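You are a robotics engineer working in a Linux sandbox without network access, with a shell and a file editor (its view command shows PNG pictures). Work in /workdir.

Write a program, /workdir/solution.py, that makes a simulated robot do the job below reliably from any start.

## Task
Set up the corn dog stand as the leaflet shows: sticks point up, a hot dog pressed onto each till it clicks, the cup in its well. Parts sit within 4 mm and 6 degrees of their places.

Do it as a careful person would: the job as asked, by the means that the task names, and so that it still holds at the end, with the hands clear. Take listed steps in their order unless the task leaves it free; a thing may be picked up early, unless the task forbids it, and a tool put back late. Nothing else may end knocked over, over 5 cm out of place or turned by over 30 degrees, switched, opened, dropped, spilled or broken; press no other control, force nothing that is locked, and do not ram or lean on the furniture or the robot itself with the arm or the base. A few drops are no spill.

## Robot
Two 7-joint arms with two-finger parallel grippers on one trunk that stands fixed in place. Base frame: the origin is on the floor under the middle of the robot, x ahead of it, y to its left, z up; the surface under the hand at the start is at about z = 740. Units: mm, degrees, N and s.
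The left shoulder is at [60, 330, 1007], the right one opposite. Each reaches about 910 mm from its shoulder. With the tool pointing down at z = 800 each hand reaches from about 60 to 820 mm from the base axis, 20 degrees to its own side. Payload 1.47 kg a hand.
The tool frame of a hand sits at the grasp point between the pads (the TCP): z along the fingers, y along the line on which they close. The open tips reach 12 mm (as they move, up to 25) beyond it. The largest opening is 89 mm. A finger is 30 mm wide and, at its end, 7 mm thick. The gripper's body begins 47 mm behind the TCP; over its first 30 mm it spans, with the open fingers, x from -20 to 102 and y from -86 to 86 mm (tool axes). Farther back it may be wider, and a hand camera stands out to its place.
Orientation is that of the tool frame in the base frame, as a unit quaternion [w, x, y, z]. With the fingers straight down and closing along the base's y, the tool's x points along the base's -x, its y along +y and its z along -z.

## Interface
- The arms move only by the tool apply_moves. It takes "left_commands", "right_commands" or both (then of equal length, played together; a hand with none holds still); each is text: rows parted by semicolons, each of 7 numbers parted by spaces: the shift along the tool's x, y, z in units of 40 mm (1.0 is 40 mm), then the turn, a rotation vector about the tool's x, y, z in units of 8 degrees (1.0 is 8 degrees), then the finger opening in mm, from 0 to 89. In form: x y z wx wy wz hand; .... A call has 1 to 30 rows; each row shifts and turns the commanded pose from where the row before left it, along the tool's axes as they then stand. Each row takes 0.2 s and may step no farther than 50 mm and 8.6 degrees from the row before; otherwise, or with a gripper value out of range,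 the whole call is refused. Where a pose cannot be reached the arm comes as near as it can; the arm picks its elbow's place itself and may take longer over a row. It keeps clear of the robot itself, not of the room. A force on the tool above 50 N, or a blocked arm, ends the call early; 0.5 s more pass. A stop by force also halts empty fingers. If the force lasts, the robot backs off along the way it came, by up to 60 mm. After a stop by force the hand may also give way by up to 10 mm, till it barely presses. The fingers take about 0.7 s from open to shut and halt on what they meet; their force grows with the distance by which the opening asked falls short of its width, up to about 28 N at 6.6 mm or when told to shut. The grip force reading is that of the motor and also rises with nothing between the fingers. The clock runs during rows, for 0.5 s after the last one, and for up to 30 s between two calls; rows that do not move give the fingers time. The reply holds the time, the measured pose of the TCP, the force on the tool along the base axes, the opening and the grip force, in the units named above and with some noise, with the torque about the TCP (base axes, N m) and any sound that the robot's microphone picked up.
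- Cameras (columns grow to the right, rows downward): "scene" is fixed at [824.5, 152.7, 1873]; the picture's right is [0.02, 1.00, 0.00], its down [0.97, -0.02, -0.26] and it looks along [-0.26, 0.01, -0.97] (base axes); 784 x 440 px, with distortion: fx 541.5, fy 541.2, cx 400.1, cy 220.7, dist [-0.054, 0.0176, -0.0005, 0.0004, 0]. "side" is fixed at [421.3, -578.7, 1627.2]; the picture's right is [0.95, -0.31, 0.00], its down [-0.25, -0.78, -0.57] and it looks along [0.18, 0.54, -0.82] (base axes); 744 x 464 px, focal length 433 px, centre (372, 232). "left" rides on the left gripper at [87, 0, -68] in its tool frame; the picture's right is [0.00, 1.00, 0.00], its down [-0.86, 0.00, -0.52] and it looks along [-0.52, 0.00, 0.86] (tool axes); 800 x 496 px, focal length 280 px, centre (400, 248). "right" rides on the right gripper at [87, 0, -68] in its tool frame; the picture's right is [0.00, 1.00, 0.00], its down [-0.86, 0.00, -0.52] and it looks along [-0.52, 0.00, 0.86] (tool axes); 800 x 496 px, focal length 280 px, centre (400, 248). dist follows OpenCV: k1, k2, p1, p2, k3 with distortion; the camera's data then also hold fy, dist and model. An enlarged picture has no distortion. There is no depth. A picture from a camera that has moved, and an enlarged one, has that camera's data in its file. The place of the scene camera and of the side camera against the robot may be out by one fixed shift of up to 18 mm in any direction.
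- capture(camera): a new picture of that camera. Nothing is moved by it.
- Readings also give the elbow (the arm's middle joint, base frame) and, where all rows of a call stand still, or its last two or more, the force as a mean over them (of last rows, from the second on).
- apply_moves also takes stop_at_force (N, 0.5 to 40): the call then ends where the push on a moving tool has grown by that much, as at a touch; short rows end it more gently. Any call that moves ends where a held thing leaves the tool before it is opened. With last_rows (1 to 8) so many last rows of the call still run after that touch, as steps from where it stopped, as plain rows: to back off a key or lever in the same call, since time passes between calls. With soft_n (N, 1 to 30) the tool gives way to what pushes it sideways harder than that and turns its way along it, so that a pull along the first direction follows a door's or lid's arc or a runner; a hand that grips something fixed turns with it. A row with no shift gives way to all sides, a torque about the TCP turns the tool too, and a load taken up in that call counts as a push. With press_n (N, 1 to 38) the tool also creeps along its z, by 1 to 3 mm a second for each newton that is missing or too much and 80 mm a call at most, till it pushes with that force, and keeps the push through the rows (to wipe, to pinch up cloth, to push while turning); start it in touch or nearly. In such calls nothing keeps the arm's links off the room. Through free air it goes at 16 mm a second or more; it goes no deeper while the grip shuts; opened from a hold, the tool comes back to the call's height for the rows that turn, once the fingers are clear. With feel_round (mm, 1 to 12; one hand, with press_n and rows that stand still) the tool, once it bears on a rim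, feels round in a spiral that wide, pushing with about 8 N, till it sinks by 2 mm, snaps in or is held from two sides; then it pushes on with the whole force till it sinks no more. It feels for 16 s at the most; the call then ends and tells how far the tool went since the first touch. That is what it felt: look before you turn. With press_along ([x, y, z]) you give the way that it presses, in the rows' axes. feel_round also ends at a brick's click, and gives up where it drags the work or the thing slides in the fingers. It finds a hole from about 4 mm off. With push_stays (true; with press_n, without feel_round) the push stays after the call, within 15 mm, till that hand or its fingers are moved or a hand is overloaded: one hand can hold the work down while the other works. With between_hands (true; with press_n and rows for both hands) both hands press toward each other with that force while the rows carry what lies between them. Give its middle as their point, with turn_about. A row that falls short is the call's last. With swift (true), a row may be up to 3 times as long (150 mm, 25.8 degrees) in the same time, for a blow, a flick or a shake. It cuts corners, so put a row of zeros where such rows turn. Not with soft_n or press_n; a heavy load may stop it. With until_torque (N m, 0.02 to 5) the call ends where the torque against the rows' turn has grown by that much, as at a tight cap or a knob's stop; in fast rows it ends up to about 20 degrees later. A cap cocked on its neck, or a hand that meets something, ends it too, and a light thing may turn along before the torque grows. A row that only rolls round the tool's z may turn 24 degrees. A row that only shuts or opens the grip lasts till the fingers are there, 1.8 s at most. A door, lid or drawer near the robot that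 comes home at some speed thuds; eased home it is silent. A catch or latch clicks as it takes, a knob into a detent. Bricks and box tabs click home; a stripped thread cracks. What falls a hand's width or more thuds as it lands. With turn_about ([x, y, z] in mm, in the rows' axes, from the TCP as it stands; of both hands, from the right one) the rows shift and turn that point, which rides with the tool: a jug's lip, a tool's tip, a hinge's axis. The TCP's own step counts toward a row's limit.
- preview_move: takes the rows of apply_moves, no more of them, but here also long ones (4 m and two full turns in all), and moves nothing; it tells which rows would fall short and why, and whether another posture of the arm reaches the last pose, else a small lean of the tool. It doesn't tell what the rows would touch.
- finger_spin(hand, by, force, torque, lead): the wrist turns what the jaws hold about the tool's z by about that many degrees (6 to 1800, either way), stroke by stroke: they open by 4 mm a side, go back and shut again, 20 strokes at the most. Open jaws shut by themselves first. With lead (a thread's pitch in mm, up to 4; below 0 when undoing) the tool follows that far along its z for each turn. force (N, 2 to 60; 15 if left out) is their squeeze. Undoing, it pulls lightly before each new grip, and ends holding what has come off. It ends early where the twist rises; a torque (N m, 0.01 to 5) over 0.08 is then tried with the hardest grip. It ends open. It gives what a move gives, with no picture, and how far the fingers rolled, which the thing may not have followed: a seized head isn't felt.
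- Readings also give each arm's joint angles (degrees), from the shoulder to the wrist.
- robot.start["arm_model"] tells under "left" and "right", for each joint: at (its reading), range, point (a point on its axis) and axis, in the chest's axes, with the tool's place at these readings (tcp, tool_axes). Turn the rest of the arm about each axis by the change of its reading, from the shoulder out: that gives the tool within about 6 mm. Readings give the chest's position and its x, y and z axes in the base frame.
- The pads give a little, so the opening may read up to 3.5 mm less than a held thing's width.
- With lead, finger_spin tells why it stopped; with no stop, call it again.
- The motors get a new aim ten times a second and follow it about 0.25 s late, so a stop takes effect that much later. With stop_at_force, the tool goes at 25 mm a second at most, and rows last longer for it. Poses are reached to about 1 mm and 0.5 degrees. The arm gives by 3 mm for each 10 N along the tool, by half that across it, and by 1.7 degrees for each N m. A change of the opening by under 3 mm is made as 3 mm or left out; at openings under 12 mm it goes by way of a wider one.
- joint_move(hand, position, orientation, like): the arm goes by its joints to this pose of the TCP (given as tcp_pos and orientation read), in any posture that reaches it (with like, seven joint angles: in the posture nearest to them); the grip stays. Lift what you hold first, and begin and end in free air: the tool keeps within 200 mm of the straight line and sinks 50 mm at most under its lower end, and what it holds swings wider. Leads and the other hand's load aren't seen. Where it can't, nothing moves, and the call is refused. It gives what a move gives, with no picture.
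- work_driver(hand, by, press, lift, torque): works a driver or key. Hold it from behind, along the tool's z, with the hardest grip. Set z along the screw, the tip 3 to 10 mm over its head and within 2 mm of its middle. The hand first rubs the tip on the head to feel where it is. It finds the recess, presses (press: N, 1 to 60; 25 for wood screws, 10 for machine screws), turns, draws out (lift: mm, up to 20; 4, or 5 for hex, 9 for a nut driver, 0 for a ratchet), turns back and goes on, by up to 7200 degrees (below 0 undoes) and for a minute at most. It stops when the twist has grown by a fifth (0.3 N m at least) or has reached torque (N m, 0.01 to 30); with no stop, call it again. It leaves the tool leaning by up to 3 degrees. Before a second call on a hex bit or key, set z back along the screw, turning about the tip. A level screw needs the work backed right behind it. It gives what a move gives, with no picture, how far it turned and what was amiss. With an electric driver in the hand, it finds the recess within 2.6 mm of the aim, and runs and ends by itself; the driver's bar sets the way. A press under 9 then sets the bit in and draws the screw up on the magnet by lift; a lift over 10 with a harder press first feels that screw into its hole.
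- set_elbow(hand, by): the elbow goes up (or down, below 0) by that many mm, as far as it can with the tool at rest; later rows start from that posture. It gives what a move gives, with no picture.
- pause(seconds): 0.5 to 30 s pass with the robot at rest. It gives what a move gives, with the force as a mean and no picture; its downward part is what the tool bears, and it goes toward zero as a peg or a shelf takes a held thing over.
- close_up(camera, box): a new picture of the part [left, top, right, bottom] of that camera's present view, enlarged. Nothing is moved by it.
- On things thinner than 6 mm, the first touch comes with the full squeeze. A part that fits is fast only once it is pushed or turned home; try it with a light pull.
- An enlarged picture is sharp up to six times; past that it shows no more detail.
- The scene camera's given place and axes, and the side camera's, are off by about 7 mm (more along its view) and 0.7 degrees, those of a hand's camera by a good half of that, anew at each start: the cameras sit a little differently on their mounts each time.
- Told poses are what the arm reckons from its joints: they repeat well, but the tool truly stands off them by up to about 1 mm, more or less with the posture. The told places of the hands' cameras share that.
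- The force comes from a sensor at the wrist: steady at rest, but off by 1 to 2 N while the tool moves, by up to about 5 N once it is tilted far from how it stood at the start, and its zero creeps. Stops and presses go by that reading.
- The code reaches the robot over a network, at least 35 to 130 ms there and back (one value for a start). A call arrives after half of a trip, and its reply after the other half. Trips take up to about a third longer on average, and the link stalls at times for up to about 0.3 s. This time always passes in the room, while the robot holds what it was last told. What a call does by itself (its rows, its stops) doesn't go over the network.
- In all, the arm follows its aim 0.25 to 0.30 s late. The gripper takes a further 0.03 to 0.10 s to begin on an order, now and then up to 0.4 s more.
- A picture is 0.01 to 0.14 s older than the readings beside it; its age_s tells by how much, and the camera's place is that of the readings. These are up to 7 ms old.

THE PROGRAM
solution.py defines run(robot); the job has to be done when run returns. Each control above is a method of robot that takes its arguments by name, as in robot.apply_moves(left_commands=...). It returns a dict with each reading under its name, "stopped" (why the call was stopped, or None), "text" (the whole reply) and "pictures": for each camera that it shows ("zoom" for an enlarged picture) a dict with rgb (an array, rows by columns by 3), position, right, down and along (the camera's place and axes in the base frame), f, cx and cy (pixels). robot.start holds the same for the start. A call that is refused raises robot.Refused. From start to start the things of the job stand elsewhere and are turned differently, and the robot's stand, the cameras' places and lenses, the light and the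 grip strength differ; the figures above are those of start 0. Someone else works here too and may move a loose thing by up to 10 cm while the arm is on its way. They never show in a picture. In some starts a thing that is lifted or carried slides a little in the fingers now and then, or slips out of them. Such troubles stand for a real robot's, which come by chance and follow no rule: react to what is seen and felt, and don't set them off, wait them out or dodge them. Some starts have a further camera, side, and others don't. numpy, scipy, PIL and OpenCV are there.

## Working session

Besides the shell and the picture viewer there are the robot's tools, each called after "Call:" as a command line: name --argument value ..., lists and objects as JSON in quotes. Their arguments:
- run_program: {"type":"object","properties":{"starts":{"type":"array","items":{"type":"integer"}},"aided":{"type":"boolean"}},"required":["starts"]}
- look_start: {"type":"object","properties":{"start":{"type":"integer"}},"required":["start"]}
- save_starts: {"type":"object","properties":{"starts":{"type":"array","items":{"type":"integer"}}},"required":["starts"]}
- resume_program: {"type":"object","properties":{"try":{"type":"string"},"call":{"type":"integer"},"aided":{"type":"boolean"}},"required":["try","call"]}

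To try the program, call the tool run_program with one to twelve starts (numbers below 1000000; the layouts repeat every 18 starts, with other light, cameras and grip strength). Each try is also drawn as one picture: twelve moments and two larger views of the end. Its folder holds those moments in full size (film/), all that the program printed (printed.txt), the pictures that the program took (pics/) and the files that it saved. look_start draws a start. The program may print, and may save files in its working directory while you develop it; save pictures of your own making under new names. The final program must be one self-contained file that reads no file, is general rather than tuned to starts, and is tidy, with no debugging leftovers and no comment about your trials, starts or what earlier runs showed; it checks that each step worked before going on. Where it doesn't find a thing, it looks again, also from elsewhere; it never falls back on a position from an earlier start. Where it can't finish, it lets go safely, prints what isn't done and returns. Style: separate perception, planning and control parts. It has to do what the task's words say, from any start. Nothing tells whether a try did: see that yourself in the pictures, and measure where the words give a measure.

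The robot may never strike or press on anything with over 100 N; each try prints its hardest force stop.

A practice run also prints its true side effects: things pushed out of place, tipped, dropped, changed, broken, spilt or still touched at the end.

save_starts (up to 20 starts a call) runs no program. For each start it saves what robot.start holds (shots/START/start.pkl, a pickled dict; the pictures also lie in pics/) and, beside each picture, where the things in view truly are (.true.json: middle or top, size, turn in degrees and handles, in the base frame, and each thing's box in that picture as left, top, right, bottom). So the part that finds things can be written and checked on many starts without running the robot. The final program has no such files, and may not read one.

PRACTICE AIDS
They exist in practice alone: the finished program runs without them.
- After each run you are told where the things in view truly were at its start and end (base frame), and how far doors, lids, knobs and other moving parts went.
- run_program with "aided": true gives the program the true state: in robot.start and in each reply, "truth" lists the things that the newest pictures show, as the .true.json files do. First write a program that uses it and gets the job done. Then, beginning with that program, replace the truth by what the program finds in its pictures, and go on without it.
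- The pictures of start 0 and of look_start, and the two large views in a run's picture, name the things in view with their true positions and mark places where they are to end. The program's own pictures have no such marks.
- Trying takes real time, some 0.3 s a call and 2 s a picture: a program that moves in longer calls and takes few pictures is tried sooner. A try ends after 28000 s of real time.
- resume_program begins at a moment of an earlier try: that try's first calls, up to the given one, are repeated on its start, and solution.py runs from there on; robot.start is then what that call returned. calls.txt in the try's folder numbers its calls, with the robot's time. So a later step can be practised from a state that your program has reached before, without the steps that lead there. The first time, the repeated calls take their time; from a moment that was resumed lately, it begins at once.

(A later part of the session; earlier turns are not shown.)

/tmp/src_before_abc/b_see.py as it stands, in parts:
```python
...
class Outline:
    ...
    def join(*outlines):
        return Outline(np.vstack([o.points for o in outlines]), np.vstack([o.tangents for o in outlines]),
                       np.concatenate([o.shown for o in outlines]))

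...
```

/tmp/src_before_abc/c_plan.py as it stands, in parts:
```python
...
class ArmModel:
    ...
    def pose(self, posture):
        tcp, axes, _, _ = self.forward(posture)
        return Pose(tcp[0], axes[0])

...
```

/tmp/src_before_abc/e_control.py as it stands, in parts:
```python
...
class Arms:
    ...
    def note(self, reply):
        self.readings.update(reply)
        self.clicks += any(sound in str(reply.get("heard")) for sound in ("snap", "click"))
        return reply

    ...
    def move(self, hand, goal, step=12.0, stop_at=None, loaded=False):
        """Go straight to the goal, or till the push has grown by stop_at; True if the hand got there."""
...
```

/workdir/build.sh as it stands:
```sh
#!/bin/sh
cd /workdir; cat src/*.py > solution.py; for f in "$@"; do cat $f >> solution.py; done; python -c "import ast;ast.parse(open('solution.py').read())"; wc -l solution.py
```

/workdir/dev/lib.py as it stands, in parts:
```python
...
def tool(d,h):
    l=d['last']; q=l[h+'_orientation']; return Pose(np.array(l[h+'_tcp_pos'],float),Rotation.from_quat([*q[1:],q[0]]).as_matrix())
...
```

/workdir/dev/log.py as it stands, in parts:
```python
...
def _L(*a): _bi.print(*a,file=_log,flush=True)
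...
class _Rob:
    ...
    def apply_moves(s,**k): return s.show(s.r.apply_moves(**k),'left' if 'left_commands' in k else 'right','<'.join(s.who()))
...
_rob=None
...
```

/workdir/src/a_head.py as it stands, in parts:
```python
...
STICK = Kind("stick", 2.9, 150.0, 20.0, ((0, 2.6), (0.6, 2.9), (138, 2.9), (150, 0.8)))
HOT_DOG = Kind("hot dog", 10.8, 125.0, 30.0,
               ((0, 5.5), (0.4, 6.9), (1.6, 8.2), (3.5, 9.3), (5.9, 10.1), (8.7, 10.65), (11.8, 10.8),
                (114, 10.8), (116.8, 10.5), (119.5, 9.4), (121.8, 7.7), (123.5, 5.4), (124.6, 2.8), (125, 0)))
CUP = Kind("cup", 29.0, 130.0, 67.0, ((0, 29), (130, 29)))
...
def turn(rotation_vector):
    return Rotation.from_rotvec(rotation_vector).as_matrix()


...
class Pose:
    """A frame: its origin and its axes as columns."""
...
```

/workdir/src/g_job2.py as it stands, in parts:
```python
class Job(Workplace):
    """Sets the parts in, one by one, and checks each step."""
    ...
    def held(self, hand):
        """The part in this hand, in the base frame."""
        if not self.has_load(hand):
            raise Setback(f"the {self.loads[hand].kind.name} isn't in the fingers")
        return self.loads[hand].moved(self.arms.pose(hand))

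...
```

```bash
cd /workdir && cat > dev/liftdrop.py <<'EOF'


# ---- development: let go of parts just after the lift, to practise the recovery ----
_lrng=[]; _ldrops=[]; _LMOST={STICK:2,HOT_DOG:3,CUP:0}
_take2=Job.take
def _tk2(self,hand,part,stroke):
    _take2(self,hand,part,stroke)
    if not _lrng: _lrng.append(np.random.default_rng(1+int(_rob.start['pictures']['scene']['rgb'].sum())%100000))
    r=_lrng[0]; kind=part.kind
    if _ldrops.count(kind)<_LMOST[kind] and r.random()<0.4:
        _ldrops.append(kind); tool=self.arms.pose(hand)
        to=Pose(tool.p+np.array([*r.normal(0,12,2),r.uniform(5,30)]),turn(r.normal(0,0.15,3))@tool.R)
        self.arms.move(hand,to,stop_at=4.0)
        w=2*kind.radius+14
        rows=';'.join('0 0 0 0 0 0 %.0f'%o for o in (w,w,w,w,0,0,0,0,0))
        _L('!! DROP',kind.name,self.held(hand).middle); self.arms.note(_rob.apply_moves(**{hand+'_commands':rows})); self.held(hand)
Job.take=_tk2
EOF
./build.sh dev/log.py dev/liftdrop.py
```

```text
2801 solution.py
```

Call:
run_program --starts '[0,2,4,9,11,13]' --aided true

```text
start 0: the program ran to its end; ended at 741 s after 438 calls; force stops 0; side effects: none; picture: runs/030_start0/film.png
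truly, at the start (base frame, mm): skewer block middle [615.0, 90.0, 758.0], turned -15.0 degrees; pointed stick middle [577.0, 349.0, 761.0], turned 170.0 degrees; pointed stick middle [619.0, 342.0, 761.0], turned 170.0 degrees; pointed stick middle [661.0, 334.0, 761.0], turned 170.0 degrees; pointed stick middle [703.0, 326.0, 761.0], turned 170.0 degrees; pointed stick middle [746.0, 318.0, 761.0], turned 170.0 degrees; pointed stick middle [788.0, 310.0, 761.0], turned 170.0 degrees; dipping cup middle [485.0, -142.0, 805.0], turned 123.0 degrees; hot dog middle [466.0, -344.0, 760.0], turned -165.0 degrees; hot dog middle [508.0, -334.0, 760.0], turned -165.0 degrees; hot dog middle [550.0, -325.0, 760.0], turned -165.0 degrees; hot dog middle [592.0, -315.0, 760.0], turned -165.0 degrees; hot dog middle [633.0, -306.0, 760.0], turned -165.0 degrees; hot dog middle [675.0, -296.0, 760.0], turned -165.0 degrees; ribbed board middle [571.0, -320.0, 750.0], turned -77.0 degrees
truly, at the end (base frame, mm): skewer block middle [615.0, 90.0, 758.0], turned -15.0 degrees; pointed stick middle [688.0, 72.0, 821.0], turned -77.0 degrees; pointed stick middle [641.0, 83.0, 821.0], turned -89.0 degrees; pointed stick middle [601.0, 95.0, 821.0], turned -83.0 degrees; pointed stick middle [553.0, 108.0, 821.0], turned -25.0 degrees; pointed stick middle [512.0, 119.0, 821.0], turned -80.0 degrees; pointed stick middle [467.0, 133.0, 821.0], turned -104.0 degrees; dipping cup middle [747.0, 54.0, 817.0], turned -72.0 degrees; hot dog middle [688.0, 75.0, 895.0], turned 161.0 degrees; hot dog middle [639.0, 85.0, 895.0], turned 7.0 degrees; hot dog middle [604.0, 96.0, 895.0], turned 25.0 degrees; hot dog middle [550.0, 109.0, 895.0], turned 41.0 degrees; hot dog middle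 [515.0, 119.0, 895.0], turned 64.0 degrees; hot dog middle [469.0, 135.0, 895.0], turned -35.0 degrees; muffin middle [475.0, -830.0, 756.0], turned -40.0 degrees; muffin middle [560.0, -820.0, 756.0], turned 10.0 degrees
182 Setback: the stick isn't in the fingers.
219 Setback: the stick isn't in the fingers.
341 Setback: the hot dog isn't in the fingers.
505 Setback: the hot dog isn't in the fingers.
575 Setback: the hot dog isn't in the fingers.
737 stand [4.6 5.  4.6 5.3 4.6 5.3] 13
737 The stand is set up.

start 2: the program ran to its end; ended at 908 s after 534 calls; force stops 0; side effects: none; picture: runs/030_start2/film.png
truly, at the start (base frame, mm): skewer block middle [531.0, -86.0, 758.0], turned 1.0 degrees; pointed stick middle [415.0, 245.0, 761.0], turned 180.0 degrees; pointed stick middle [458.0, 245.0, 761.0], turned 180.0 degrees; pointed stick middle [501.0, 245.0, 761.0], turned 180.0 degrees; pointed stick middle [544.0, 245.0, 761.0], turned 180.0 degrees; pointed stick middle [587.0, 245.0, 761.0], turned 180.0 degrees; pointed stick middle [630.0, 244.0, 761.0], turned 180.0 degrees; dipping cup middle [705.0, -294.0, 805.0], turned -167.0 degrees; hot dog middle [368.0, -350.0, 760.0], turned -179.0 degrees; hot dog middle [411.0, -351.0, 760.0], turned -179.0 degrees; hot dog middle [454.0, -352.0, 760.0], turned -179.0 degrees; hot dog middle [497.0, -353.0, 760.0], turned -179.0 degrees; hot dog middle [540.0, -354.0, 760.0], turned -179.0 degrees; hot dog middle [583.0, -355.0, 760.0], turned -179.0 degrees; ribbed board middle [476.0, -353.0, 750.0], turned -91.0 degrees; stick rest middle [523.0, 245.0, 751.0], turned -90.0 degrees
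truly, at the end (base frame, mm): skewer block middle [531.0, -86.0, 758.0], turned 1.0 degrees; pointed stick middle [606.0, -86.0, 821.0], turned -89.0 degrees; pointed stick middle [560.0, -87.0, 821.0], turned -35.0 degrees; pointed stick middle [511.0, -87.0, 821.0], turned -96.0 degrees; pointed stick middle [467.0, -89.0, 821.0], turned -81.0 degrees; pointed stick middle [421.0, -87.0, 821.0], turned -79.0 degrees; pointed stick middle [375.0, -89.0, 821.0], turned -31.0 degrees; dipping cup middle [668.0, -82.0, 817.0], turned 6.0 degrees; hot dog middle [374.0, -89.0, 895.0], turned -115.0 degrees; hot dog middle [605.0, -89.0, 895.0], turned 61.0 degrees; hot dog middle [561.0, -90.0, 895.0], turned 92.0 degrees; hot dog middle [509.0, -88.0, 895.0], turned -38.0 degrees; hot dog middle [465.0, -92.0, 895.0], turned -38.0 degrees; hot dog middle [420.0, -84.0, 895.0], turned -38.0 degrees; muffin middle [375.0, -880.0, 756.0], turned -40.0 degrees; muffin middle [460.0, -870.0, 756.0], turned 10.0 degrees
149 Setback: the stick isn't in the fingers.
186 Setback: the stick isn't in the fingers.
370 Setback: the hot dog isn't in the fingers.
399 Setback: the hot dog isn't where it was.
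428 Setback: the hot dog isn't where it was.
546 Setback: the hot dog isn't in the fingers.
729 Setback: the hot dog isn't in the fingers.
905 stand [1.8 4.4 4.3 5.2 4.5 4.5] 13
905 The stand is set up.

start 4: the program ran to its end; ended at 793 s after 450 calls; force stops 0; side effects: none; picture: runs/030_start4/film.png
truly, at the start (base frame, mm): skewer block middle [652.0, 105.0, 758.0], turned 2.0 degrees; pointed stick middle [581.0, 371.0, 761.0], turned -173.0 degrees; pointed stick middle [624.0, 376.0, 761.0], turned -173.0 degrees; pointed stick middle [667.0, 381.0, 761.0], turned -173.0 degrees; pointed stick middle [710.0, 386.0, 761.0], turned -173.0 degrees; pointed stick middle [752.0, 391.0, 761.0], turned -173.0 degrees; pointed stick middle [795.0, 396.0, 761.0], turned -173.0 degrees; dipping cup middle [767.0, -48.0, 805.0], turned 85.0 degrees; hot dog middle [487.0, -195.0, 760.0], turned -173.0 degrees; hot dog middle [530.0, -192.0, 760.0], turned -173.0 degrees; hot dog middle [573.0, -188.0, 760.0], turned -173.0 degrees; hot dog middle [616.0, -185.0, 760.0], turned -173.0 degrees; hot dog middle [659.0, -181.0, 760.0], turned -173.0 degrees; hot dog middle [702.0, -178.0, 760.0], turned -173.0 degrees; ribbed board middle [594.0, -186.0, 750.0], turned -85.0 degrees
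truly, at the end (base frame, mm): skewer block middle [652.0, 105.0, 758.0], turned 2.0 degrees; pointed stick middle [727.0, 107.0, 821.0], turned -65.0 degrees; pointed stick middle [683.0, 107.0, 821.0], turned -127.0 degrees; pointed stick middle [634.0, 106.0, 821.0], turned -126.0 degrees; pointed stick middle [587.0, 101.0, 821.0], turned -67.0 degrees; pointed stick middle [542.0, 102.0, 821.0], turned -82.0 degrees; pointed stick middle [499.0, 99.0, 821.0], turned -106.0 degrees; dipping cup middle [789.0, 110.0, 817.0], turned 22.0 degrees; hot dog middle [727.0, 107.0, 895.0], turned 75.0 degrees; hot dog middle [685.0, 108.0, 895.0], turned 24.0 degrees; hot dog middle [632.0, 108.0, 895.0], turned -13.0 degrees; hot dog middle [585.0, 100.0, 895.0], turned 23.0 degrees; hot dog middle [540.0, 104.0, 895.0], turned -16.0 degrees; hot dog middle [502.0, 99.0, 895.0], turned -27.0 degrees; muffin middle [525.0, -830.0, 756.0], turned -40.0 degrees
119 Setback: the stick isn't in the fingers.
184 Setback: the stick isn't in the fingers.
391 Setback: the hot dog isn't in the fingers.
424 Setback: the hot dog isn't where it was.
512 Setback: the hot dog isn't in the fingers.
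560 Setback: the hot dog isn't in the fingers.
788 stand [4.5 4.5 5.  5.6 5.3 0.7] 13
788 The stand is set up.

start 9: the program ran to its end; ended at 1084 s after 653 calls; force stops 0; side effects: frank on the floor; picture: runs/030_start9/film.png
truly, at the start (base frame, mm): skewer block middle [620.0, -51.0, 758.0], turned 33.0 degrees; pointed stick middle [510.0, 199.0, 761.0], turned -158.0 degrees; pointed stick middle [550.0, 215.0, 761.0], turned -158.0 degrees; pointed stick middle [590.0, 231.0, 761.0], turned -158.0 degrees; pointed stick middle [630.0, 248.0, 761.0], turned -158.0 degrees; pointed stick middle [670.0, 264.0, 761.0], turned -158.0 degrees; pointed stick middle [709.0, 280.0, 761.0], turned -158.0 degrees; dipping cup middle [795.0, -381.0, 805.0], turned -39.0 degrees; hot dog middle [474.0, -402.0, 760.0], turned -165.0 degrees; hot dog middle [516.0, -392.0, 760.0], turned -165.0 degrees; hot dog middle [558.0, -383.0, 760.0], turned -165.0 degrees; hot dog middle [600.0, -373.0, 760.0], turned -165.0 degrees; hot dog middle [642.0, -364.0, 760.0], turned -165.0 degrees; hot dog middle [684.0, -355.0, 760.0], turned -165.0 degrees; ribbed board middle [579.0, -378.0, 750.0], turned -77.0 degrees
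truly, at the end (base frame, mm): skewer block middle [620.0, -51.0, 758.0], turned 33.0 degrees; pointed stick middle [681.0, -11.0, 821.0], turned -79.0 degrees; pointed stick middle [642.0, -34.0, 821.0], turned -93.0 degrees; pointed stick middle [604.0, -59.0, 821.0], turned -151.0 degrees; pointed stick middle [566.0, -86.0, 821.0], turned -36.0 degrees; pointed stick middle [528.0, -112.0, 821.0], turned -45.0 degrees; pointed stick middle [489.0, -136.0, 821.0], turned -54.0 degrees; dipping cup middle [795.0, -381.0, 805.0], turned -39.0 degrees; hot dog middle [390.0, -609.0, 10.0], turned 153.0 degrees; hot dog middle [678.0, -12.0, 895.0], turned 11.0 degrees; hot dog middle [640.0, -33.0, 895.0], turned 29.0 degrees; hot dog middle [602.0, -57.0, 895.0], turned -11.0 degrees; hot dog middle [565.0, -86.0, 895.0], turned -47.0 degrees; hot dog middle [528.0, -115.0, 895.0], turned -148.0 degrees
112 Setback: the stick isn't in the fingers.
176 Setback: the stick isn't in the fingers.
326 Setback: the hot dog isn't in the fingers.
440 Setback: the hot dog isn't in the fingers.
670 Setback: the hot dog isn't in the fingers.
817 Setback: no loose hot dog is to be seen.
864 Setback: no loose hot dog is to be seen.
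912 Setback: no loose hot dog is to be seen.
972 Setback: no loose hot dog is to be seen.
1035 Setback: no loose hot dog is to be seen.
1081 Setback: no loose hot dog is to be seen.
1081 Not finished: a step failed again and again. Not set in: 0 stick(s), 1 hot dog(s), 1 cup(s); not pressed home:

start 11: the program ran to its end; ended at 838 s after 483 calls; force stops 0; side effects: none; picture: runs/030_start11/film.png
truly, at the start (base frame, mm): skewer block middle [504.0, -53.0, 758.0], turned 71.0 degrees; pointed stick middle [459.0, 279.0, 761.0], turned -174.0 degrees; pointed stick middle [502.0, 284.0, 761.0], turned -174.0 degrees; pointed stick middle [545.0, 288.0, 761.0], turned -174.0 degrees; pointed stick middle [587.0, 293.0, 761.0], turned -174.0 degrees; pointed stick middle [630.0, 298.0, 761.0], turned -174.0 degrees; pointed stick middle [673.0, 303.0, 761.0], turned -174.0 degrees; dipping cup middle [656.0, -39.0, 805.0], turned -93.0 degrees; hot dog middle [570.0, -348.0, 760.0], turned -180.0 degrees; hot dog middle [613.0, -349.0, 760.0], turned -180.0 degrees; hot dog middle [656.0, -351.0, 760.0], turned -180.0 degrees; hot dog middle [699.0, -352.0, 760.0], turned -180.0 degrees; hot dog middle [742.0, -354.0, 760.0], turned -180.0 degrees; hot dog middle [785.0, -355.0, 760.0], turned -180.0 degrees; stick rest middle [566.0, 291.0, 751.0], turned -84.0 degrees; muffin middle [425.0, -880.0, 756.0], turned -40.0 degrees
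truly, at the end (base frame, mm): skewer block middle [504.0, -53.0, 758.0], turned 71.0 degrees; pointed stick middle [453.0, -199.0, 821.0], turned -112.0 degrees; pointed stick middle [471.0, -156.0, 821.0], turned -180.0 degrees; pointed stick middle [486.0, -113.0, 821.0], turned -123.0 degrees; pointed stick middle [501.0, -69.0, 821.0], turned -117.0 degrees; pointed stick middle [515.0, -25.0, 821.0], turned -97.0 degrees; pointed stick middle [531.0, 18.0, 821.0], turned -116.0 degrees; dipping cup middle [548.0, 77.0, 817.0], turned 108.0 degrees; hot dog middle [534.0, 17.0, 895.0], turned 110.0 degrees; hot dog middle [518.0, -23.0, 895.0], turned 8.0 degrees; hot dog middle [504.0, -70.0, 895.0], turned -18.0 degrees; hot dog middle [488.0, -114.0, 895.0], turned 131.0 degrees; hot dog middle [473.0, -154.0, 895.0], turned 131.0 degrees; hot dog middle [452.0, -198.0, 895.0], turned 131.0 degrees; muffin middle [425.0, -880.0, 756.0], turned -40.0 degrees; muffin middle [510.0, -870.0, 756.0], turned 10.0 degrees
120 Setback: the stick isn't in the fingers.
230 Setback: the stick isn't in the fingers.
322 Setback: the hot dog isn't in the fingers.
361 Setback: the hot dog isn't in the fingers.
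448 Setback: the hot dog isn't in the fingers.
494 Setback: the hot dog isn't in the fingers.
716 Setback: the hot dog isn't in the fingers.
831 stand [2.6 4.1 3.7 4.6 4.2 4.6] 13
831 The stand is set up.

start 13: the program ran to its end; ended at 838 s after 529 calls; force stops 0; side effects: none; picture: runs/030_start13/film.png
truly, at the start (base frame, mm): skewer block middle [531.0, 1.0, 758.0], turned -105.0 degrees; pointed stick middle [447.0, 317.0, 761.0], turned 179.0 degrees; pointed stick middle [490.0, 317.0, 761.0], turned 179.0 degrees; pointed stick middle [533.0, 316.0, 761.0], turned 179.0 degrees; pointed stick middle [576.0, 316.0, 761.0], turned 179.0 degrees; pointed stick middle [619.0, 315.0, 761.0], turned 179.0 degrees; pointed stick middle [662.0, 315.0, 761.0], turned 179.0 degrees; dipping cup middle [777.0, -210.0, 805.0], turned -133.0 degrees; hot dog middle [382.0, -278.0, 760.0], turned 180.0 degrees; hot dog middle [425.0, -280.0, 760.0], turned 180.0 degrees; hot dog middle [468.0, -282.0, 760.0], turned 180.0 degrees; hot dog middle [511.0, -284.0, 760.0], turned 180.0 degrees; hot dog middle [554.0, -285.0, 760.0], turned 180.0 degrees; hot dog middle [597.0, -287.0, 760.0], turned 180.0 degrees; ribbed board middle [490.0, -283.0, 750.0], turned -93.0 degrees; stick rest middle [555.0, 316.0, 751.0], turned -91.0 degrees
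truly, at the end (base frame, mm): skewer block middle [531.0, 1.0, 758.0], turned -105.0 degrees; pointed stick middle [548.0, 64.0, 821.0], turned -113.0 degrees; pointed stick middle [561.0, 108.0, 821.0], turned -126.0 degrees; pointed stick middle [571.0, 153.0, 821.0], turned -115.0 degrees; dipping cup middle [497.0, -132.0, 817.0], turned -57.0 degrees; hot dog middle [572.0, 156.0, 895.0], turned 138.0 degrees; hot dog middle [563.0, 110.0, 895.0], turned -33.0 degrees; hot dog middle [548.0, 67.0, 895.0], turned -4.0 degrees; hot dog middle [535.0, 23.0, 895.0], turned -4.0 degrees; hot dog middle [528.0, -24.0, 895.0], turned -4.0 degrees; hot dog middle [511.0, -74.0, 895.0], turned 54.0 degrees; muffin middle [375.0, -830.0, 756.0], turned -40.0 degrees; muffin middle [460.0, -820.0, 756.0], turned 10.0 degrees; muffin middle [545.0, -830.0, 756.0], turned 60.0 degrees
94 Setback: the stick isn't in the fingers.
152 Setback: the stick isn't in the fingers.
313 Setback: the hot dog isn't in the fingers.
391 Setback: the hot dog isn't in the fingers.
430 Setback: the hot dog isn't in the fingers.
576 Setback: the hot dog doesn't go in.
618 stand [4.2] 7
830 stand [4.9 5.7 5.  4.7 5.  3.2] 13
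830 The stand is set up.
```

```bash
cd /workdir; ls dev; grep -h "^stand" runs/0{25,29,30}*/log.txt | grep " 13$" | head -30; grep -n "doesn't go in" -B42 runs/030_start13/log.txt | grep -v "J travel" | cut -c1-150 | tail -12; grep -n "DROP\|isn't\|thud" runs/030_start11/log.txt | cut -c1-150
```

```text
aided1.py
all.py
base.py
bench.py
bench.sh
brief.sh
bsum.py
cuphook.py
cuplog.sh
drop.py
ed.py
grid.py
kin.py
lib.py
liftdrop.py
log.py
mkresume.py
mont.py
p1.py
p2.py
p3.py
p4.py
p4x.py
p5.py
p6.py
p7.py
plantest.py
reach.py
rep.py
t1.py
t2.py
t3.py
t4.py
t5.py
t6.py
t7.py
truth.py
views.py
x1.py
stand [4.1 5.3 5.1 5.4 4.1 1.5] 13
stand [4.1 4.5 5.2 4.4 4.5 4.5] 13
stand [5.1 4.4 4.3 4.5 4.8 5. ] 13
stand [1.6 4.6 4.5 4.6 4.3 4.9] 13
stand [4.8 4.1 4.6 4.5 5.4 2. ] 13
stand [1.9 4.8 5.1 4.3 5.6 1.1] 13
stand [5.4 5.8 5.9 3.8 5.2 4.5] 13
stand [4.6 2.8 4.6 4.7 5.  3.5] 13
stand [4.9 4.9 3.5 4.9 4.1 1.3] 13
stand [3.5 4.6 4.9 4.9 4.8 4.8] 13
stand [4.3 5.9 3.9 4.4 1.5 3.5] 13
stand [4.6 5.  4.6 5.3 4.6 5.3] 13
stand [2.6 4.1 3.7 4.6 4.2 4.6] 13
stand [4.9 5.7 5.  4.7 5.  3.2] 13
stand [1.8 4.4 4.3 5.2 4.5 4.5] 13
stand [4.5 4.5 5.  5.6 5.3 0.7] 13
662-        . measure_block [530.5   2.2 776. ] -104.8 | 1.00  
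663-        . measure_block [532.5   3.  776.1] -104.6 | 0.99  
664-  349  557.6 press_on<set_in        r [ 552.9  102.  1060.7] F [ 1.  -1.  -0.8] w 20.4 28.4  
665-  350        PIC 099_press_on right
666-        . measure_standing stick mid [558.2 107.2 821.1] ax [ 0. -0. 57.] g0.99 err [-0.8  0.2  0.1] tilt 0 144/156 0/0 33/33 0/0 v[-0.2  0.2  0.1
667-  351  559.8 press_on<set_in        r [ 553.4  103.4 1050.3] F [ 0.8 -0.5 -0.6] w 20.4 28.4  
668-  352  561.7 press_on<set_in        r [ 553.8  103.5 1024.9] F [ 0.9 -0.4 -0.6] w 20.4 28.0  
669-  353  565.1 press_on<set_in        r [552.2 102.9 981.6] F [ 0.8 -0.9  0.9] w 20.4 27.9 STOP 14 
670-  354  568.0 push_till_click<press_on r [553.2 106.1 981.5] F [ 1.1 -0.8  2. ] w 20.4 27.6 STOP 12 
671-  355  572.3 push_till_click<press_on r [554.3 106.2 942.8] F [ 1.4 -0.7  1.1] w 20.4 28.1  
672-  356  575.6 press_on<set_in        r [ 554.2  107.1 1058.4] F [ 0.3 -1.  -0.6] w 20.4 28.3  
673:Setback: the hot dog doesn't go in.
153:!! DROP stick [492.9 284.5 828.4]
155:Setback: the stick isn't in the fingers.
272:!! DROP stick [637.3 299.8 833.9]
274:Setback: the stick isn't in the fingers.
363:!! DROP hot dog [ 571.  -363.   840.7]
365:Setback: the hot dog isn't in the fingers.
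425:!! DROP hot dog [ 558.9 -359.1  831.1]
427:Setback: the hot dog isn't in the fingers.
526:!! DROP hot dog [ 598.8 -353.   829.3]
528:Setback: the hot dog isn't in the fingers.
584:Setback: the hot dog isn't in the fingers.
784:Setback: the hot dog isn't in the fingers.
```

View /workdir/start0/pics/000_scene.png

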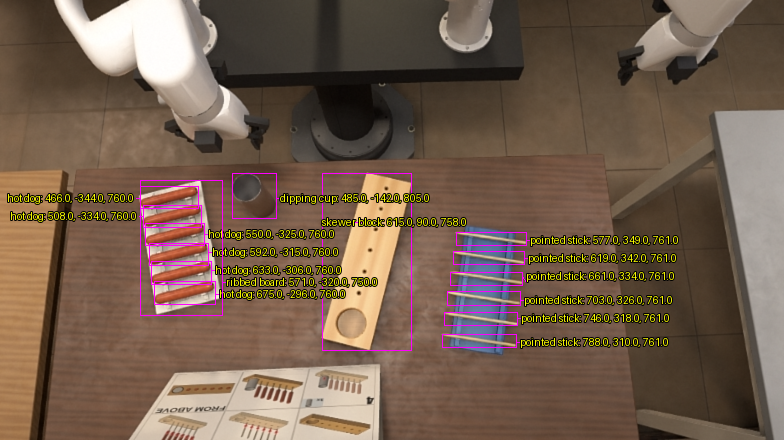

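```bash
cd /workdir; ls; wc -l src/*.py dev/*.py; cat build.sh; cat dev/log.py
```

```text
build.sh
dev
pics
runs
shots
solution.py
src
start0
summ.py
   298 src/a_head.py
   284 src/b_see.py
   221 src/b_see2.py
   320 src/b_see3.py
   203 src/c_plan.py
   468 src/d_plan2.py
   127 src/e_control.py
   439 src/f_job.py
   340 src/g_job2.py
    71 dev/aided1.py
     2 dev/all.py
    61 dev/base.py
    34 dev/bench.py
    12 dev/bsum.py
    31 dev/cuphook.py
    22 dev/drop.py
     6 dev/ed.py
    15 dev/grid.py
    34 dev/kin.py
    57 dev/lib.py
    17 dev/liftdrop.py
    84 dev/log.py
    27 dev/mkresume.py
    10 dev/mont.py
    24 dev/p1.py
    20 dev/p2.py
    32 dev/p3.py
    27 dev/p4.py
    28 dev/p4x.py
    19 dev/p5.py
    92 dev/p6.py
    31 dev/p7.py
    18 dev/plantest.py
    32 dev/reach.py
    70 dev/rep.py
     9 dev/t1.py
    13 dev/t2.py
    26 dev/t3.py
    13 dev/t4.py
    24 dev/t5.py
    11 dev/t6.py
    13 dev/t7.py
    23 dev/truth.py
    13 dev/views.py
    27 dev/x1.py
  3748 total
#!/bin/sh
cd /workdir; cat src/*.py > solution.py; for f in "$@"; do cat $f >> solution.py; done; python -c "import ast;ast.parse(open('solution.py').read())"; wc -l solution.py


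# ---- development logging ----
import pickle as _pk, time as _tm, sys as _sys, traceback as _tb, builtins as _bi
np.set_printoptions(precision=1,suppress=True,linewidth=200)
_log=open('log.txt','w')
def _L(*a): _bi.print(*a,file=_log,flush=True)
def print(*a):
    _L(*a); _bi.print('%.0f'%(_rob.t if _rob else 0),*[str(x)[:110] for x in a])
class _Rob:
    def __init__(s,r): s.r=r; s.start=r.start; s.Refused=r.Refused; s.n=0; s.truth=r.start.get('truth'); s.calls=0; s.t=0
    def who(s):
        f=_sys._getframe(2); names=[]
        while f and len(names)<2:
            n=f.f_code.co_name
            if n not in ('_rows','move','move_to_height','look','swing','look_at','follow_path','_tr','_tk','_sv','face','begin','note','<genexpr>','<listcomp>','w','persist','_mv'): names.append(n)
            f=f.f_back
        return names
    def show(s,rep,h,tag):
        s.calls+=1; s.t=rep['time']
        _L('  %3d %6.1f %-22s'%(s.calls,rep['time'],tag),h[0],np.array(rep[h+'_tcp_pos']),'F',np.array(rep.get(h+'_mean force',rep[h+'_force'])),'w',rep[h+'_width'],rep[h+'_grasp_force'],('STOP '+rep['stopped'][15:17] if 'by as much as was asked' in rep['stopped'] else 'ODDSTOP '+rep['stopped'][:150]) if rep['stopped'] else '',rep.get('heard',''))
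        return rep
    def apply_moves(s,**k): return s.show(s.r.apply_moves(**k),'left' if 'left_commands' in k else 'right','<'.join(s.who()))
    def joint_move(s,**k):
        try: return s.show(s.r.joint_move(**k),k['hand'],'J '+'<'.join(s.who()))
        except s.r.Refused as e: _L('  REFUSED',e); raise
    def capture(s,camera):
        rep=s.r.capture(camera=camera); s.calls+=1; s.n+=1; name='%03d_%s'%(s.n,s.who()[0]); pic=dict(rep['pictures'][camera]); rgb=pic.pop('rgb'); j=s.job
        s.truth=rep.get('truth'); _L('  %3d        PIC'%s.calls,name,camera)
        def plain(x):
            if isinstance(x,Pose): return ('Pose',x.p,x.R)
            if isinstance(x,Part): return ('Part',x.kind.name,x.foot,x.axis,x.girth)
            if isinstance(x,dict): return {(k.length if isinstance(k,Tray) else (k[0].name,k[1]) if isinstance(k,tuple) else k):plain(v) for k,v in x.items()}
            if isinstance(x,list): return [plain(v) for v in x]
            return x
        _pk.dump(dict(pic=pic,camera=camera,last={k:v for k,v in {**j.arms.readings,**rep}.items() if k!='pictures'},truth=s.truth,scene=plain(vars(j.scene)),loads=plain(j.loads),mounts=plain(j.cameras.mounts),fixed=plain(j.cameras.fixed),calibrated=set(j.cameras.calibrated)),open(name+'.pkl','wb')); cv2.imwrite(name+'.png',rgb[...,::-1])
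        return rep
_rob=None
def _true(p):
    if not _rob or not _rob.truth: return ''
    c=[t for t in _rob.truth if p.kind.name in t['name']]
    if not c: return 'no truth'
    t=min(c,key=lambda t:np.linalg.norm(t['centre']-p.middle)); return 'err %s tilt %s'%(p.middle-t['centre'],t['tilt'])
def _fmt(x):
    if isinstance(x,Part): return '%s mid %s ax %s g%.2f %s'%(x.kind.name,x.middle,np.round(x.axis*57.3),x.girth,_true(x))
    if isinstance(x,Pose): return '%s %.1f'%(x.p,np.degrees(bearing(x.R[:,0])))
    if isinstance(x,Fit): return 'fit'
    if isinstance(x,tuple): return ' | '.join(map(_fmt,x))
    if isinstance(x,float): return '%.2f'%x
    return str(x)
_last={}
_fit=PartFitter.fit
def _pf(self,*a,**k):
    r=_fit(self,*a,**k); f=r[1]; S=f.seen; M=f.matched
    _last['fit']=' '.join('%d/%d'%(M[:,w].sum(),S[:,w].sum()) for w in (SIDES,slice(74,85),slice(85,96),MOUTH))+' v%s'%(f.values*[1,1,1,57,57,100]); return r
PartFitter.fit=_pf
def _wrap(name):
    f=globals()[name]
    def w(*a,**k):
        _last['fit']=''; t=_tm.process_time(); r=f(*a,**k); t=_tm.process_time()-t; _L('        .',name,_fmt(r),_last['fit'],'(%.1fs)'%t if t>1.5 else ''); return r
    globals()[name]=w
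for _n in 'find_block find_tray find_leaflet calibrate_on_fingers calibrate_on_block calibrate_fixed_camera measure_block measure_tray check_in_hand measure_in_hand measure_lying measure_standing measure_upright measure_fallen_cup measure_on_end measure_stray foot_evidence'.split(): _wrap(_n)
_init=Job.__init__
def _ji(self,robot): robot.job=self; _init(self,robot)
Job.__init__=_ji
_take=Job.take
def _tk(self,hand,part,stroke):
    _L('== TAKE',part.kind.name,hand,part.middle,'cost %.1f'%stroke.cost,'lean %.0f'%np.degrees(lean_of(stroke.load)),'foot',stroke.load.foot); return _take(self,hand,part,stroke)
Job.take=_tk
_shove=Job.shove
def _sv(self,hand,rod,stroke):
    print('SHOVE',rod.kind.name,hand,rod.middle,stroke.poses[2].p-stroke.poses[1].p,stroke.poses[1].R[:,2]*100); return _shove(self,hand,rod,stroke)
Job.shove=_sv
_es=Workplace.examine_stand
def _es2(self):
    _es(self); sc=self.scene
    print('stand',np.array([np.linalg.norm(level(p.middle-sc.goal(k,n).middle)) for (k,n),p in sorted(sc.stand.items(),key=lambda i:i[0][1]) if k is HOT_DOG]),len(sc.stand))
Workplace.examine_stand=_es2
_run=run
def run(robot):
    global _rob
    _rob=_Rob(robot)
    try: _run(_rob)
    except Exception: print('CRASH'); _L(_tb.format_exc()); _bi.print(_tb.format_exc()[-400:])
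```

```bash
cd /workdir; cat src/g_job2.py
```

```text
class Job(Workplace):
    """Sets the parts in, one by one, and checks each step."""

    def do(self):
        self.persist(self.get_bearings)
        for _ in range(40):
            if not self.persist(self.do_next):
                return
        raise Unfinished("the parts don't stay in their places")

    def do_next(self):
        """Do the step that is due, the far places first; False if there is none."""
        self.examine("stand")
        for kind, number in self.scene.stand:
            if kind is HOT_DOG and (kind, number) not in self.pressed:
                self.press_home(number)
                return True
        for kind in (STICK, HOT_DOG, CUP):
            if vacant := self.scene.vacant(kind):
                shoulder = self.arms.models[HAND_FOR[kind]].points[0]
                self.set_in(kind, max(vacant, key=lambda n: np.linalg.norm(self.scene.goal(kind, n).foot - shoulder)))
                if not any(map(self.scene.vacant, PLACES)):
                    self.examined.discard("stand")      # the finished stand is looked over once more
                return True
        return False

    def persist(self, step, *arguments):
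        """Do the step; after a setback, empty the hands, look at the table again and do it anew."""
        for attempt in range(TRIES):
            self.wary = attempt in (3, 4)
            try:
                if attempt:
                    self.empty_hands()
                    self.survey()
                return step(*arguments)
            except Setback as setback:
                print(f"Setback: {setback}.")
        raise Unfinished("a step failed again and again")

    def set_in(self, kind, number):
        """Bring a part of this kind to its place."""
        hand = self.fetch(kind, number)
        for attempt, ahead in enumerate((0.0, 0.0, -2.5, 2.5)):
            stroke, view = self.bring_near(hand, number)
            found, steady = check_in_hand(view, self.held(hand), self.arms.pose(hand))
            side_views = [] if steady and not attempt else [self.look_from_side(hand)]
            if not side_views:
                self.hold(hand, found)
            elif self.measure_load(hand, view, *side_views) > 3.0:
                stroke, view = self.bring_near(hand, number)
            if kind is HOT_DOG:
                is_in = self.press_on(hand, number, stroke, [view, *map(self.tied_to_block, side_views)], ahead)
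            else:
                is_in = self.lower_in(hand, number, stroke)
            if is_in:
                return
        self.examined.discard("stand")
        raise Setback(f"the {kind.name} doesn't go in")

    # ---- what the hands hold --------------------------------------------------------

    def has_load(self, hand):
        width = 2 * self.loads[hand].kind.radius
        return abs(self.arms.width(hand) - width) < 1.2 + 0.12 * width

    def held(self, hand):
        """The part in this hand, in the base frame."""
        if not self.has_load(hand):
            raise Setback(f"the {self.loads[hand].kind.name} isn't in the fingers")
        return self.loads[hand].moved(self.arms.pose(hand))

    def hold(self, hand, part):
        self.loads[hand] = part.moved(self.arms.pose(hand).inverse())

    def let_go(self, hand, way_out):
        self.arms.fingers(hand, self.loads.pop(hand).kind.opening)
        self.arms.move(hand, self.arms.pose(hand).shifted(way_out))

    def empty_hands(self):
        """Put down what the hands hold; a part that was lost over its place counts as there till that is seen."""
        for hand, load in list(self.loads.items()):
            if self.has_load(hand):
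                self.put_aside(hand)
                continue
            tool = self.arms.pose(hand)
            self.let_go(hand, -Planner.BACK_OFF * tool.R[:, 2])
            self.examined.discard(load.kind)
            for number in self.scene.vacant(load.kind):
                goal = self.scene.goal(load.kind, number)
                if np.linalg.norm(level(tool.to_base(load.foot) - goal.foot)) < 20.0:
                    self.scene.stand[load.kind, number] = goal
                    self.examined.discard("stand")

    def put_aside(self, hand):
        """Put the held part down where it can be taken anew."""
        kind = self.loads[hand].kind
        self.park(other_hand(hand))
        stroke = self.begin(hand, lambda: self.planner.set_down(hand, self.loads[hand], None))
        if stroke is None:
            raise Unfinished(f"there is no place to put the {kind.name} down")
        _, above, down, away = stroke.poses
        self.arms.move(hand, above)
        if self.arms.move(hand, down.shifted(8.0 * UP), stop_at=4.0):
            self.arms.move(hand, down.shifted(-8.0 * (kind is CUP) * UP), 2.0, stop_at=3.0)
        part = self.held(hand)
        self.let_go(hand, away.p - down.p)
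        self.scene.loose.append(Part(CUP, level(part.foot) + self.scene.table_z * UP, UP) if part.stands else part)
        self.examined.discard(kind)

    # ---- taking ---------------------------------------------------------------------

    def either_hand(self, kind, plan):
        """The hand for which plan gives the better stroke, and that stroke or None."""
        usual = HAND_FOR[kind]
        self.park(other_hand(usual))
        stroke = plan(usual)
        if stroke is None or stroke.cost > 3.0:
            self.park(usual)
            other = plan(other_hand(usual))
            if other and (stroke is None or other.cost + 1.5 < stroke.cost):
                return other_hand(usual), other
        return usual, stroke

    def fetch(self, kind, number):
        """Take a part of this kind, first moving it to a better place if need be; gives the hand that holds it."""
        for _ in range(8):
            self.examine("block", kind)
            if hand := self.take_or_move(kind, self.scene.goal(kind, number)):
                return hand
        raise Setback(f"the {kind.name} can't be taken so that it can be set in")

    def take_or_move(self, kind, goal):
        """Take a part so that it can be set in, and give the hand; or only move it to where that is easier."""
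        def rank(part):      # strays first, while the stand leaves the most room
            return self.is_doubted(part), self.scene.in_notch(part)

        parts = sorted(self.scene.loose_of(kind), key=lambda part: part.middle[0])
        if not parts:
            return self.examined.discard(kind)
        for doubted, in_notch in sorted(set(map(rank, parts))):
            group = [part for part in parts if rank(part) == (doubted, in_notch)]
            for target, part in itertools.product((goal, None), group):
                hand, stroke = self.either_hand(kind, lambda hand: self.planner.transfer(hand, part, target))
                if stroke:
                    self.take(hand, part, stroke)
                    return hand if target else self.put_aside(hand)
            if any(self.dislodge(part) for part in group if not part.stands):
                return None
            if not doubted:
                self.misses += group
                self.examined.discard(kind)
                return None
        raise Unfinished(f"neither hand can take a {kind.name}")

    def dislodge(self, rod):
        """Push a rod that can't be taken where it lies toward a place where it can; False if there is no way to."""
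        for shift in self.planner.escapes(rod):
            hand, stroke = self.either_hand(rod.kind, lambda hand: self.planner.shove(hand, rod, shift))
            if stroke:
                self.shove(hand, rod, stroke)
                return True
        return False

    def shove(self, hand, rod, stroke):
        arms, (hover, behind, pushed, lifted) = self.arms, stroke.poses
        self.park(other_hand(hand))
        arms.fingers(hand, 0.0)
        self.travel(hand, stroke.posture, hover)
        self.examined -= {rod.kind, "block"}
        feel = Planner.TOUCH_DOWN * UP * (rod.kind is STICK)
        if not (arms.move(hand, behind.shifted(6.0 * UP), stop_at=4.0)
                and arms.move(hand, behind.shifted(-feel), 1.0, stop_at=3.0)):
            behind = behind.shifted((arms.pose(hand).p[2] + 1.0 - behind.p[2]) * UP)
            arms.move(hand, behind, loaded=True)
        arms.move(hand, pushed.shifted((behind.p[2] - pushed.p[2]) * UP), 5.0, stop_at=4.0)
        arms.move(hand, arms.pose(hand).shifted(lifted.p - pushed.p))

    def take(self, hand, part, stroke):
        arms, kind = self.arms, part.kind
        self.park(other_hand(hand))
        arms.fingers(hand, 89.0 if part.stands else kind.opening)
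        self.travel(hand, stroke.posture, stroke.poses[0])
        view = self.cameras.look(hand)
        self.examined.discard(kind)      # these two stand till the part is safely in the fingers
        self.misses.append(part)
        found = measure_upright([view], part, 5.0) if part.stands else measure_lying(view, part, 5.0)
        if not found or found.distance_to(part) > 6.0:
            raise Setback(f"the {kind.name} isn't where it was")
        hover, grasp, lifted = (part.motion_to(found) @ pose for pose in stroke.poses)
        arms.move(hand, hover)
        if not arms.move(hand, grasp, stop_at=4.0) and np.linalg.norm(arms.pose(hand).p - grasp.p) > 5.5:
            arms.move(hand, hover)
            raise Setback(f"the fingers met something on their way to the {kind.name}")
        arms.fingers(hand, 0.0)
        self.hold(hand, found.gripped(arms.pose(hand)))
        if not self.has_load(hand):
            self.let_go(hand, hover.p - grasp.p)
            raise Setback(f"the fingers missed the {kind.name}")
        self.examined.add(kind)
        self.misses = [miss for miss in self.misses if not twins(miss, [part])]
        self.scene.loose.remove(part)
        self.hold(hand, check_in_hand(self.cameras.look(hand), self.held(hand), arms.pose(hand))[0])
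        arms.move(hand, lifted)
        self.held(hand)

    # ---- carrying -------------------------------------------------------------------

    def bring_near(self, hand, number):
        """Carry the held part near to its place: the stroke that sets it in, and the view from there."""
        load = self.loads[hand]
        stroke = self.begin(hand, lambda: self.planner.set_down(hand, load, self.scene.goal(load.kind, number)))
        if stroke is None:
            raise Setback(f"the {load.kind.name} can't be set in as it is held")
        view = self.cameras.look(hand)
        self.locate_block(view)
        return stroke, view

    def look_from_side(self, hand):
        """The other hand's view of the part that this one holds."""
        across, helper = self.arms.pose(hand).R[:, 1], other_hand(hand)
        view = self.look_at(helper, self.held(hand).at(50.0), 230.0,
                            looking([oblique(way * across, 70) for way in (1, -1)]))
        self.park(helper)
        return view

    def measure_load(self, hand, own_view, side_view):
        """Note how the part sits in the hand; gives how far it has moved."""
        tool, part = self.arms.pose(hand), self.held(hand)
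        side_view = self.tied_to_block(side_view).among(self.scene.parts())
        if part.kind is STICK:      # it isn't to be mistaken for one that stands behind it
            side_view = side_view.without(*(part_solid(other, 1.5) for other in self.scene.stand.values()))
        found = measure_in_hand(own_view, side_view, part, tool)
        if found is None:
            raise Setback(f"the {part.kind.name} can't be made out in the fingers")
        self.hold(hand, found)
        return found.distance_to(part)

    # ---- setting in -----------------------------------------------------------------

    def lower_in(self, hand, number, stroke):
        """Lower the stick into its hole, or the cup into its well, feeling for the opening; True if it is in."""
        arms, kind = self.arms, self.loads[hand].kind
        goal, depth, direction = self.scene.goal(kind, number), ENGAGEMENT[kind], facing(stroke.poses[2])
        seated = pose_for(self.loads[hand], goal, direction)
        for ahead, aside in TAPS:
            trial = seated.shifted(ahead * direction + aside * np.cross(UP, direction))
            touched = (arms.move(hand, trial.shifted((depth + 5.0) * UP), 5.0, stop_at=4.0)
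                       and not arms.move(hand, trial.shifted(-12.0 * UP), 2.5, stop_at=5.0))
            if touched and self.held(hand).foot[2] < goal.foot[2] + depth - 15.0:
                self.let_go(hand, stroke.poses[3].p - stroke.poses[2].p)
                self.confirm(hand, kind, number)
                return True
            arms.move_to_height(hand, seated.p[2] + depth + (12.0 if touched else 20.0))
            if not touched:
                break
        return False

    def confirm(self, hand, kind, number):
        """See that the part that was let go stands in its place; if that isn't plain, the stand is looked over."""
        found = self.measure_placed(kind, number, [self.cameras.look(hand)])
        self.scene.stand[kind, number] = found or self.scene.goal(kind, number)
        if not found:
            self.examined.discard("stand")

    def press_on(self, hand, number, stroke, views, ahead):
        """Slip the hot dog over its stick's point and press it down; True if it is on the stick."""
        arms, scene, load = self.arms, self.scene, self.loads[hand]
        goal, stick, direction = scene.goal(HOT_DOG, number), scene.stand[STICK, number], facing(stroke.poses[2])
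        seated = pose_for(load, goal, direction)
        above = seated.shifted((ENGAGEMENT[HOT_DOG] + 20.0) * UP)
        views = [self.among_parts(view, but=stick) for view in views]
        arms.move(hand, above)
        views.append(self.among_parts(self.cameras.look(hand), but=stick))
        stick = measure_standing(views, scene.goal(STICK, number), scene.block) or stick
        on_point = pose_for(load, Part(HOT_DOG, stick.head + ahead * direction, UP), direction)
        clicks = arms.clicks
        is_down = (arms.move(hand, on_point.shifted(8.0 * UP), 5.0, stop_at=3.0)
                   and arms.move(hand, on_point.shifted(-16.0 * UP), 4.0, stop_at=3.0)
                   and not arms.move(hand, seated.shifted(-10.0 * UP), 4.0, stop_at=4.0)
                   and self.held(hand).foot[2] < goal.foot[2] + 30.0)
        push = (Push.CLICKED if arms.clicks > clicks
                else arms.push_till_click(hand, seated, (20.0, 28.0)) if is_down else Push.MET_NOTHING)
        if push is Push.MET_NOTHING:
            arms.move_to_height(hand, above.p[2])
            return False
        if push is Push.CLICKED:
            self.pressed.add((HOT_DOG, number))
        scene.stand[HOT_DOG, number] = goal
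        arms.move(hand, seated.shifted((arms.pose(hand).p[2] + 1.5 - seated.p[2]) * UP), loaded=True)
        self.let_go(hand, stroke.poses[3].p - stroke.poses[2].p)
        return True

    def press_home(self, number):
        """Press on the top of a hot dog that is on its stick but hasn't clicked."""
        self.examine("block")
        arms, known = self.arms, self.scene.stand[HOT_DOG, number]
        hand, stroke = self.either_hand(HOT_DOG, lambda hand: self.planner.top_press(hand, known))
        if stroke is None:
            raise Unfinished("a hot dog that hasn't clicked is out of reach")
        self.park(other_hand(hand))
        arms.fingers(hand, 0.0)
        self.travel(hand, stroke.posture, stroke.poses[0])
        self.locate_block(self.cameras.look(hand))
        _, above, touch = (known.motion_to(self.scene.stand[HOT_DOG, number]) @ pose for pose in stroke.poses)
        arms.move(hand, above)
        touched = not arms.move(hand, touch.shifted(-12.0 * UP), 2.5, stop_at=4.0)
        push = arms.push_till_click(hand, touch, (20.0, 28.0, 34.0)) if touched else Push.MET_NOTHING
        arms.move_to_height(hand, above.p[2])
        if push is Push.MET_NOTHING:
            self.examined.discard("stand")
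            raise Setback("the fingers didn't come down on the hot dog")
        if push is Push.RESISTED:
            print("A hot dog is pressed down as hard as is safe, but no click was heard.")
        self.pressed.add((HOT_DOG, number))

    # ---- the end --------------------------------------------------------------------

    def withdraw(self):
        self.empty_hands()
        self.park(*HANDS)

    def undone(self):
        counts = [f"{len(self.scene.vacant(kind))} {kind.name}(s)" for kind in PLACES]
        unpressed = sum(place[0] is HOT_DOG and place not in self.pressed for place in self.scene.stand)
        return f"Not set in: {', '.join(counts)}; not pressed home: {unpressed} hot dog(s)"


def run(robot):
    job = Job(robot)
    try:
        job.do()
        print("The stand is set up.")
    except (Unfinished, robot.Refused) as reason:
        print(f"Not finished: {reason}. {job.undone()}.")
    try:
        job.withdraw()
    except (Setback, Unfinished, robot.Refused) as reason:
        print(f"The hands couldn't be drawn clear: {reason}.")
```

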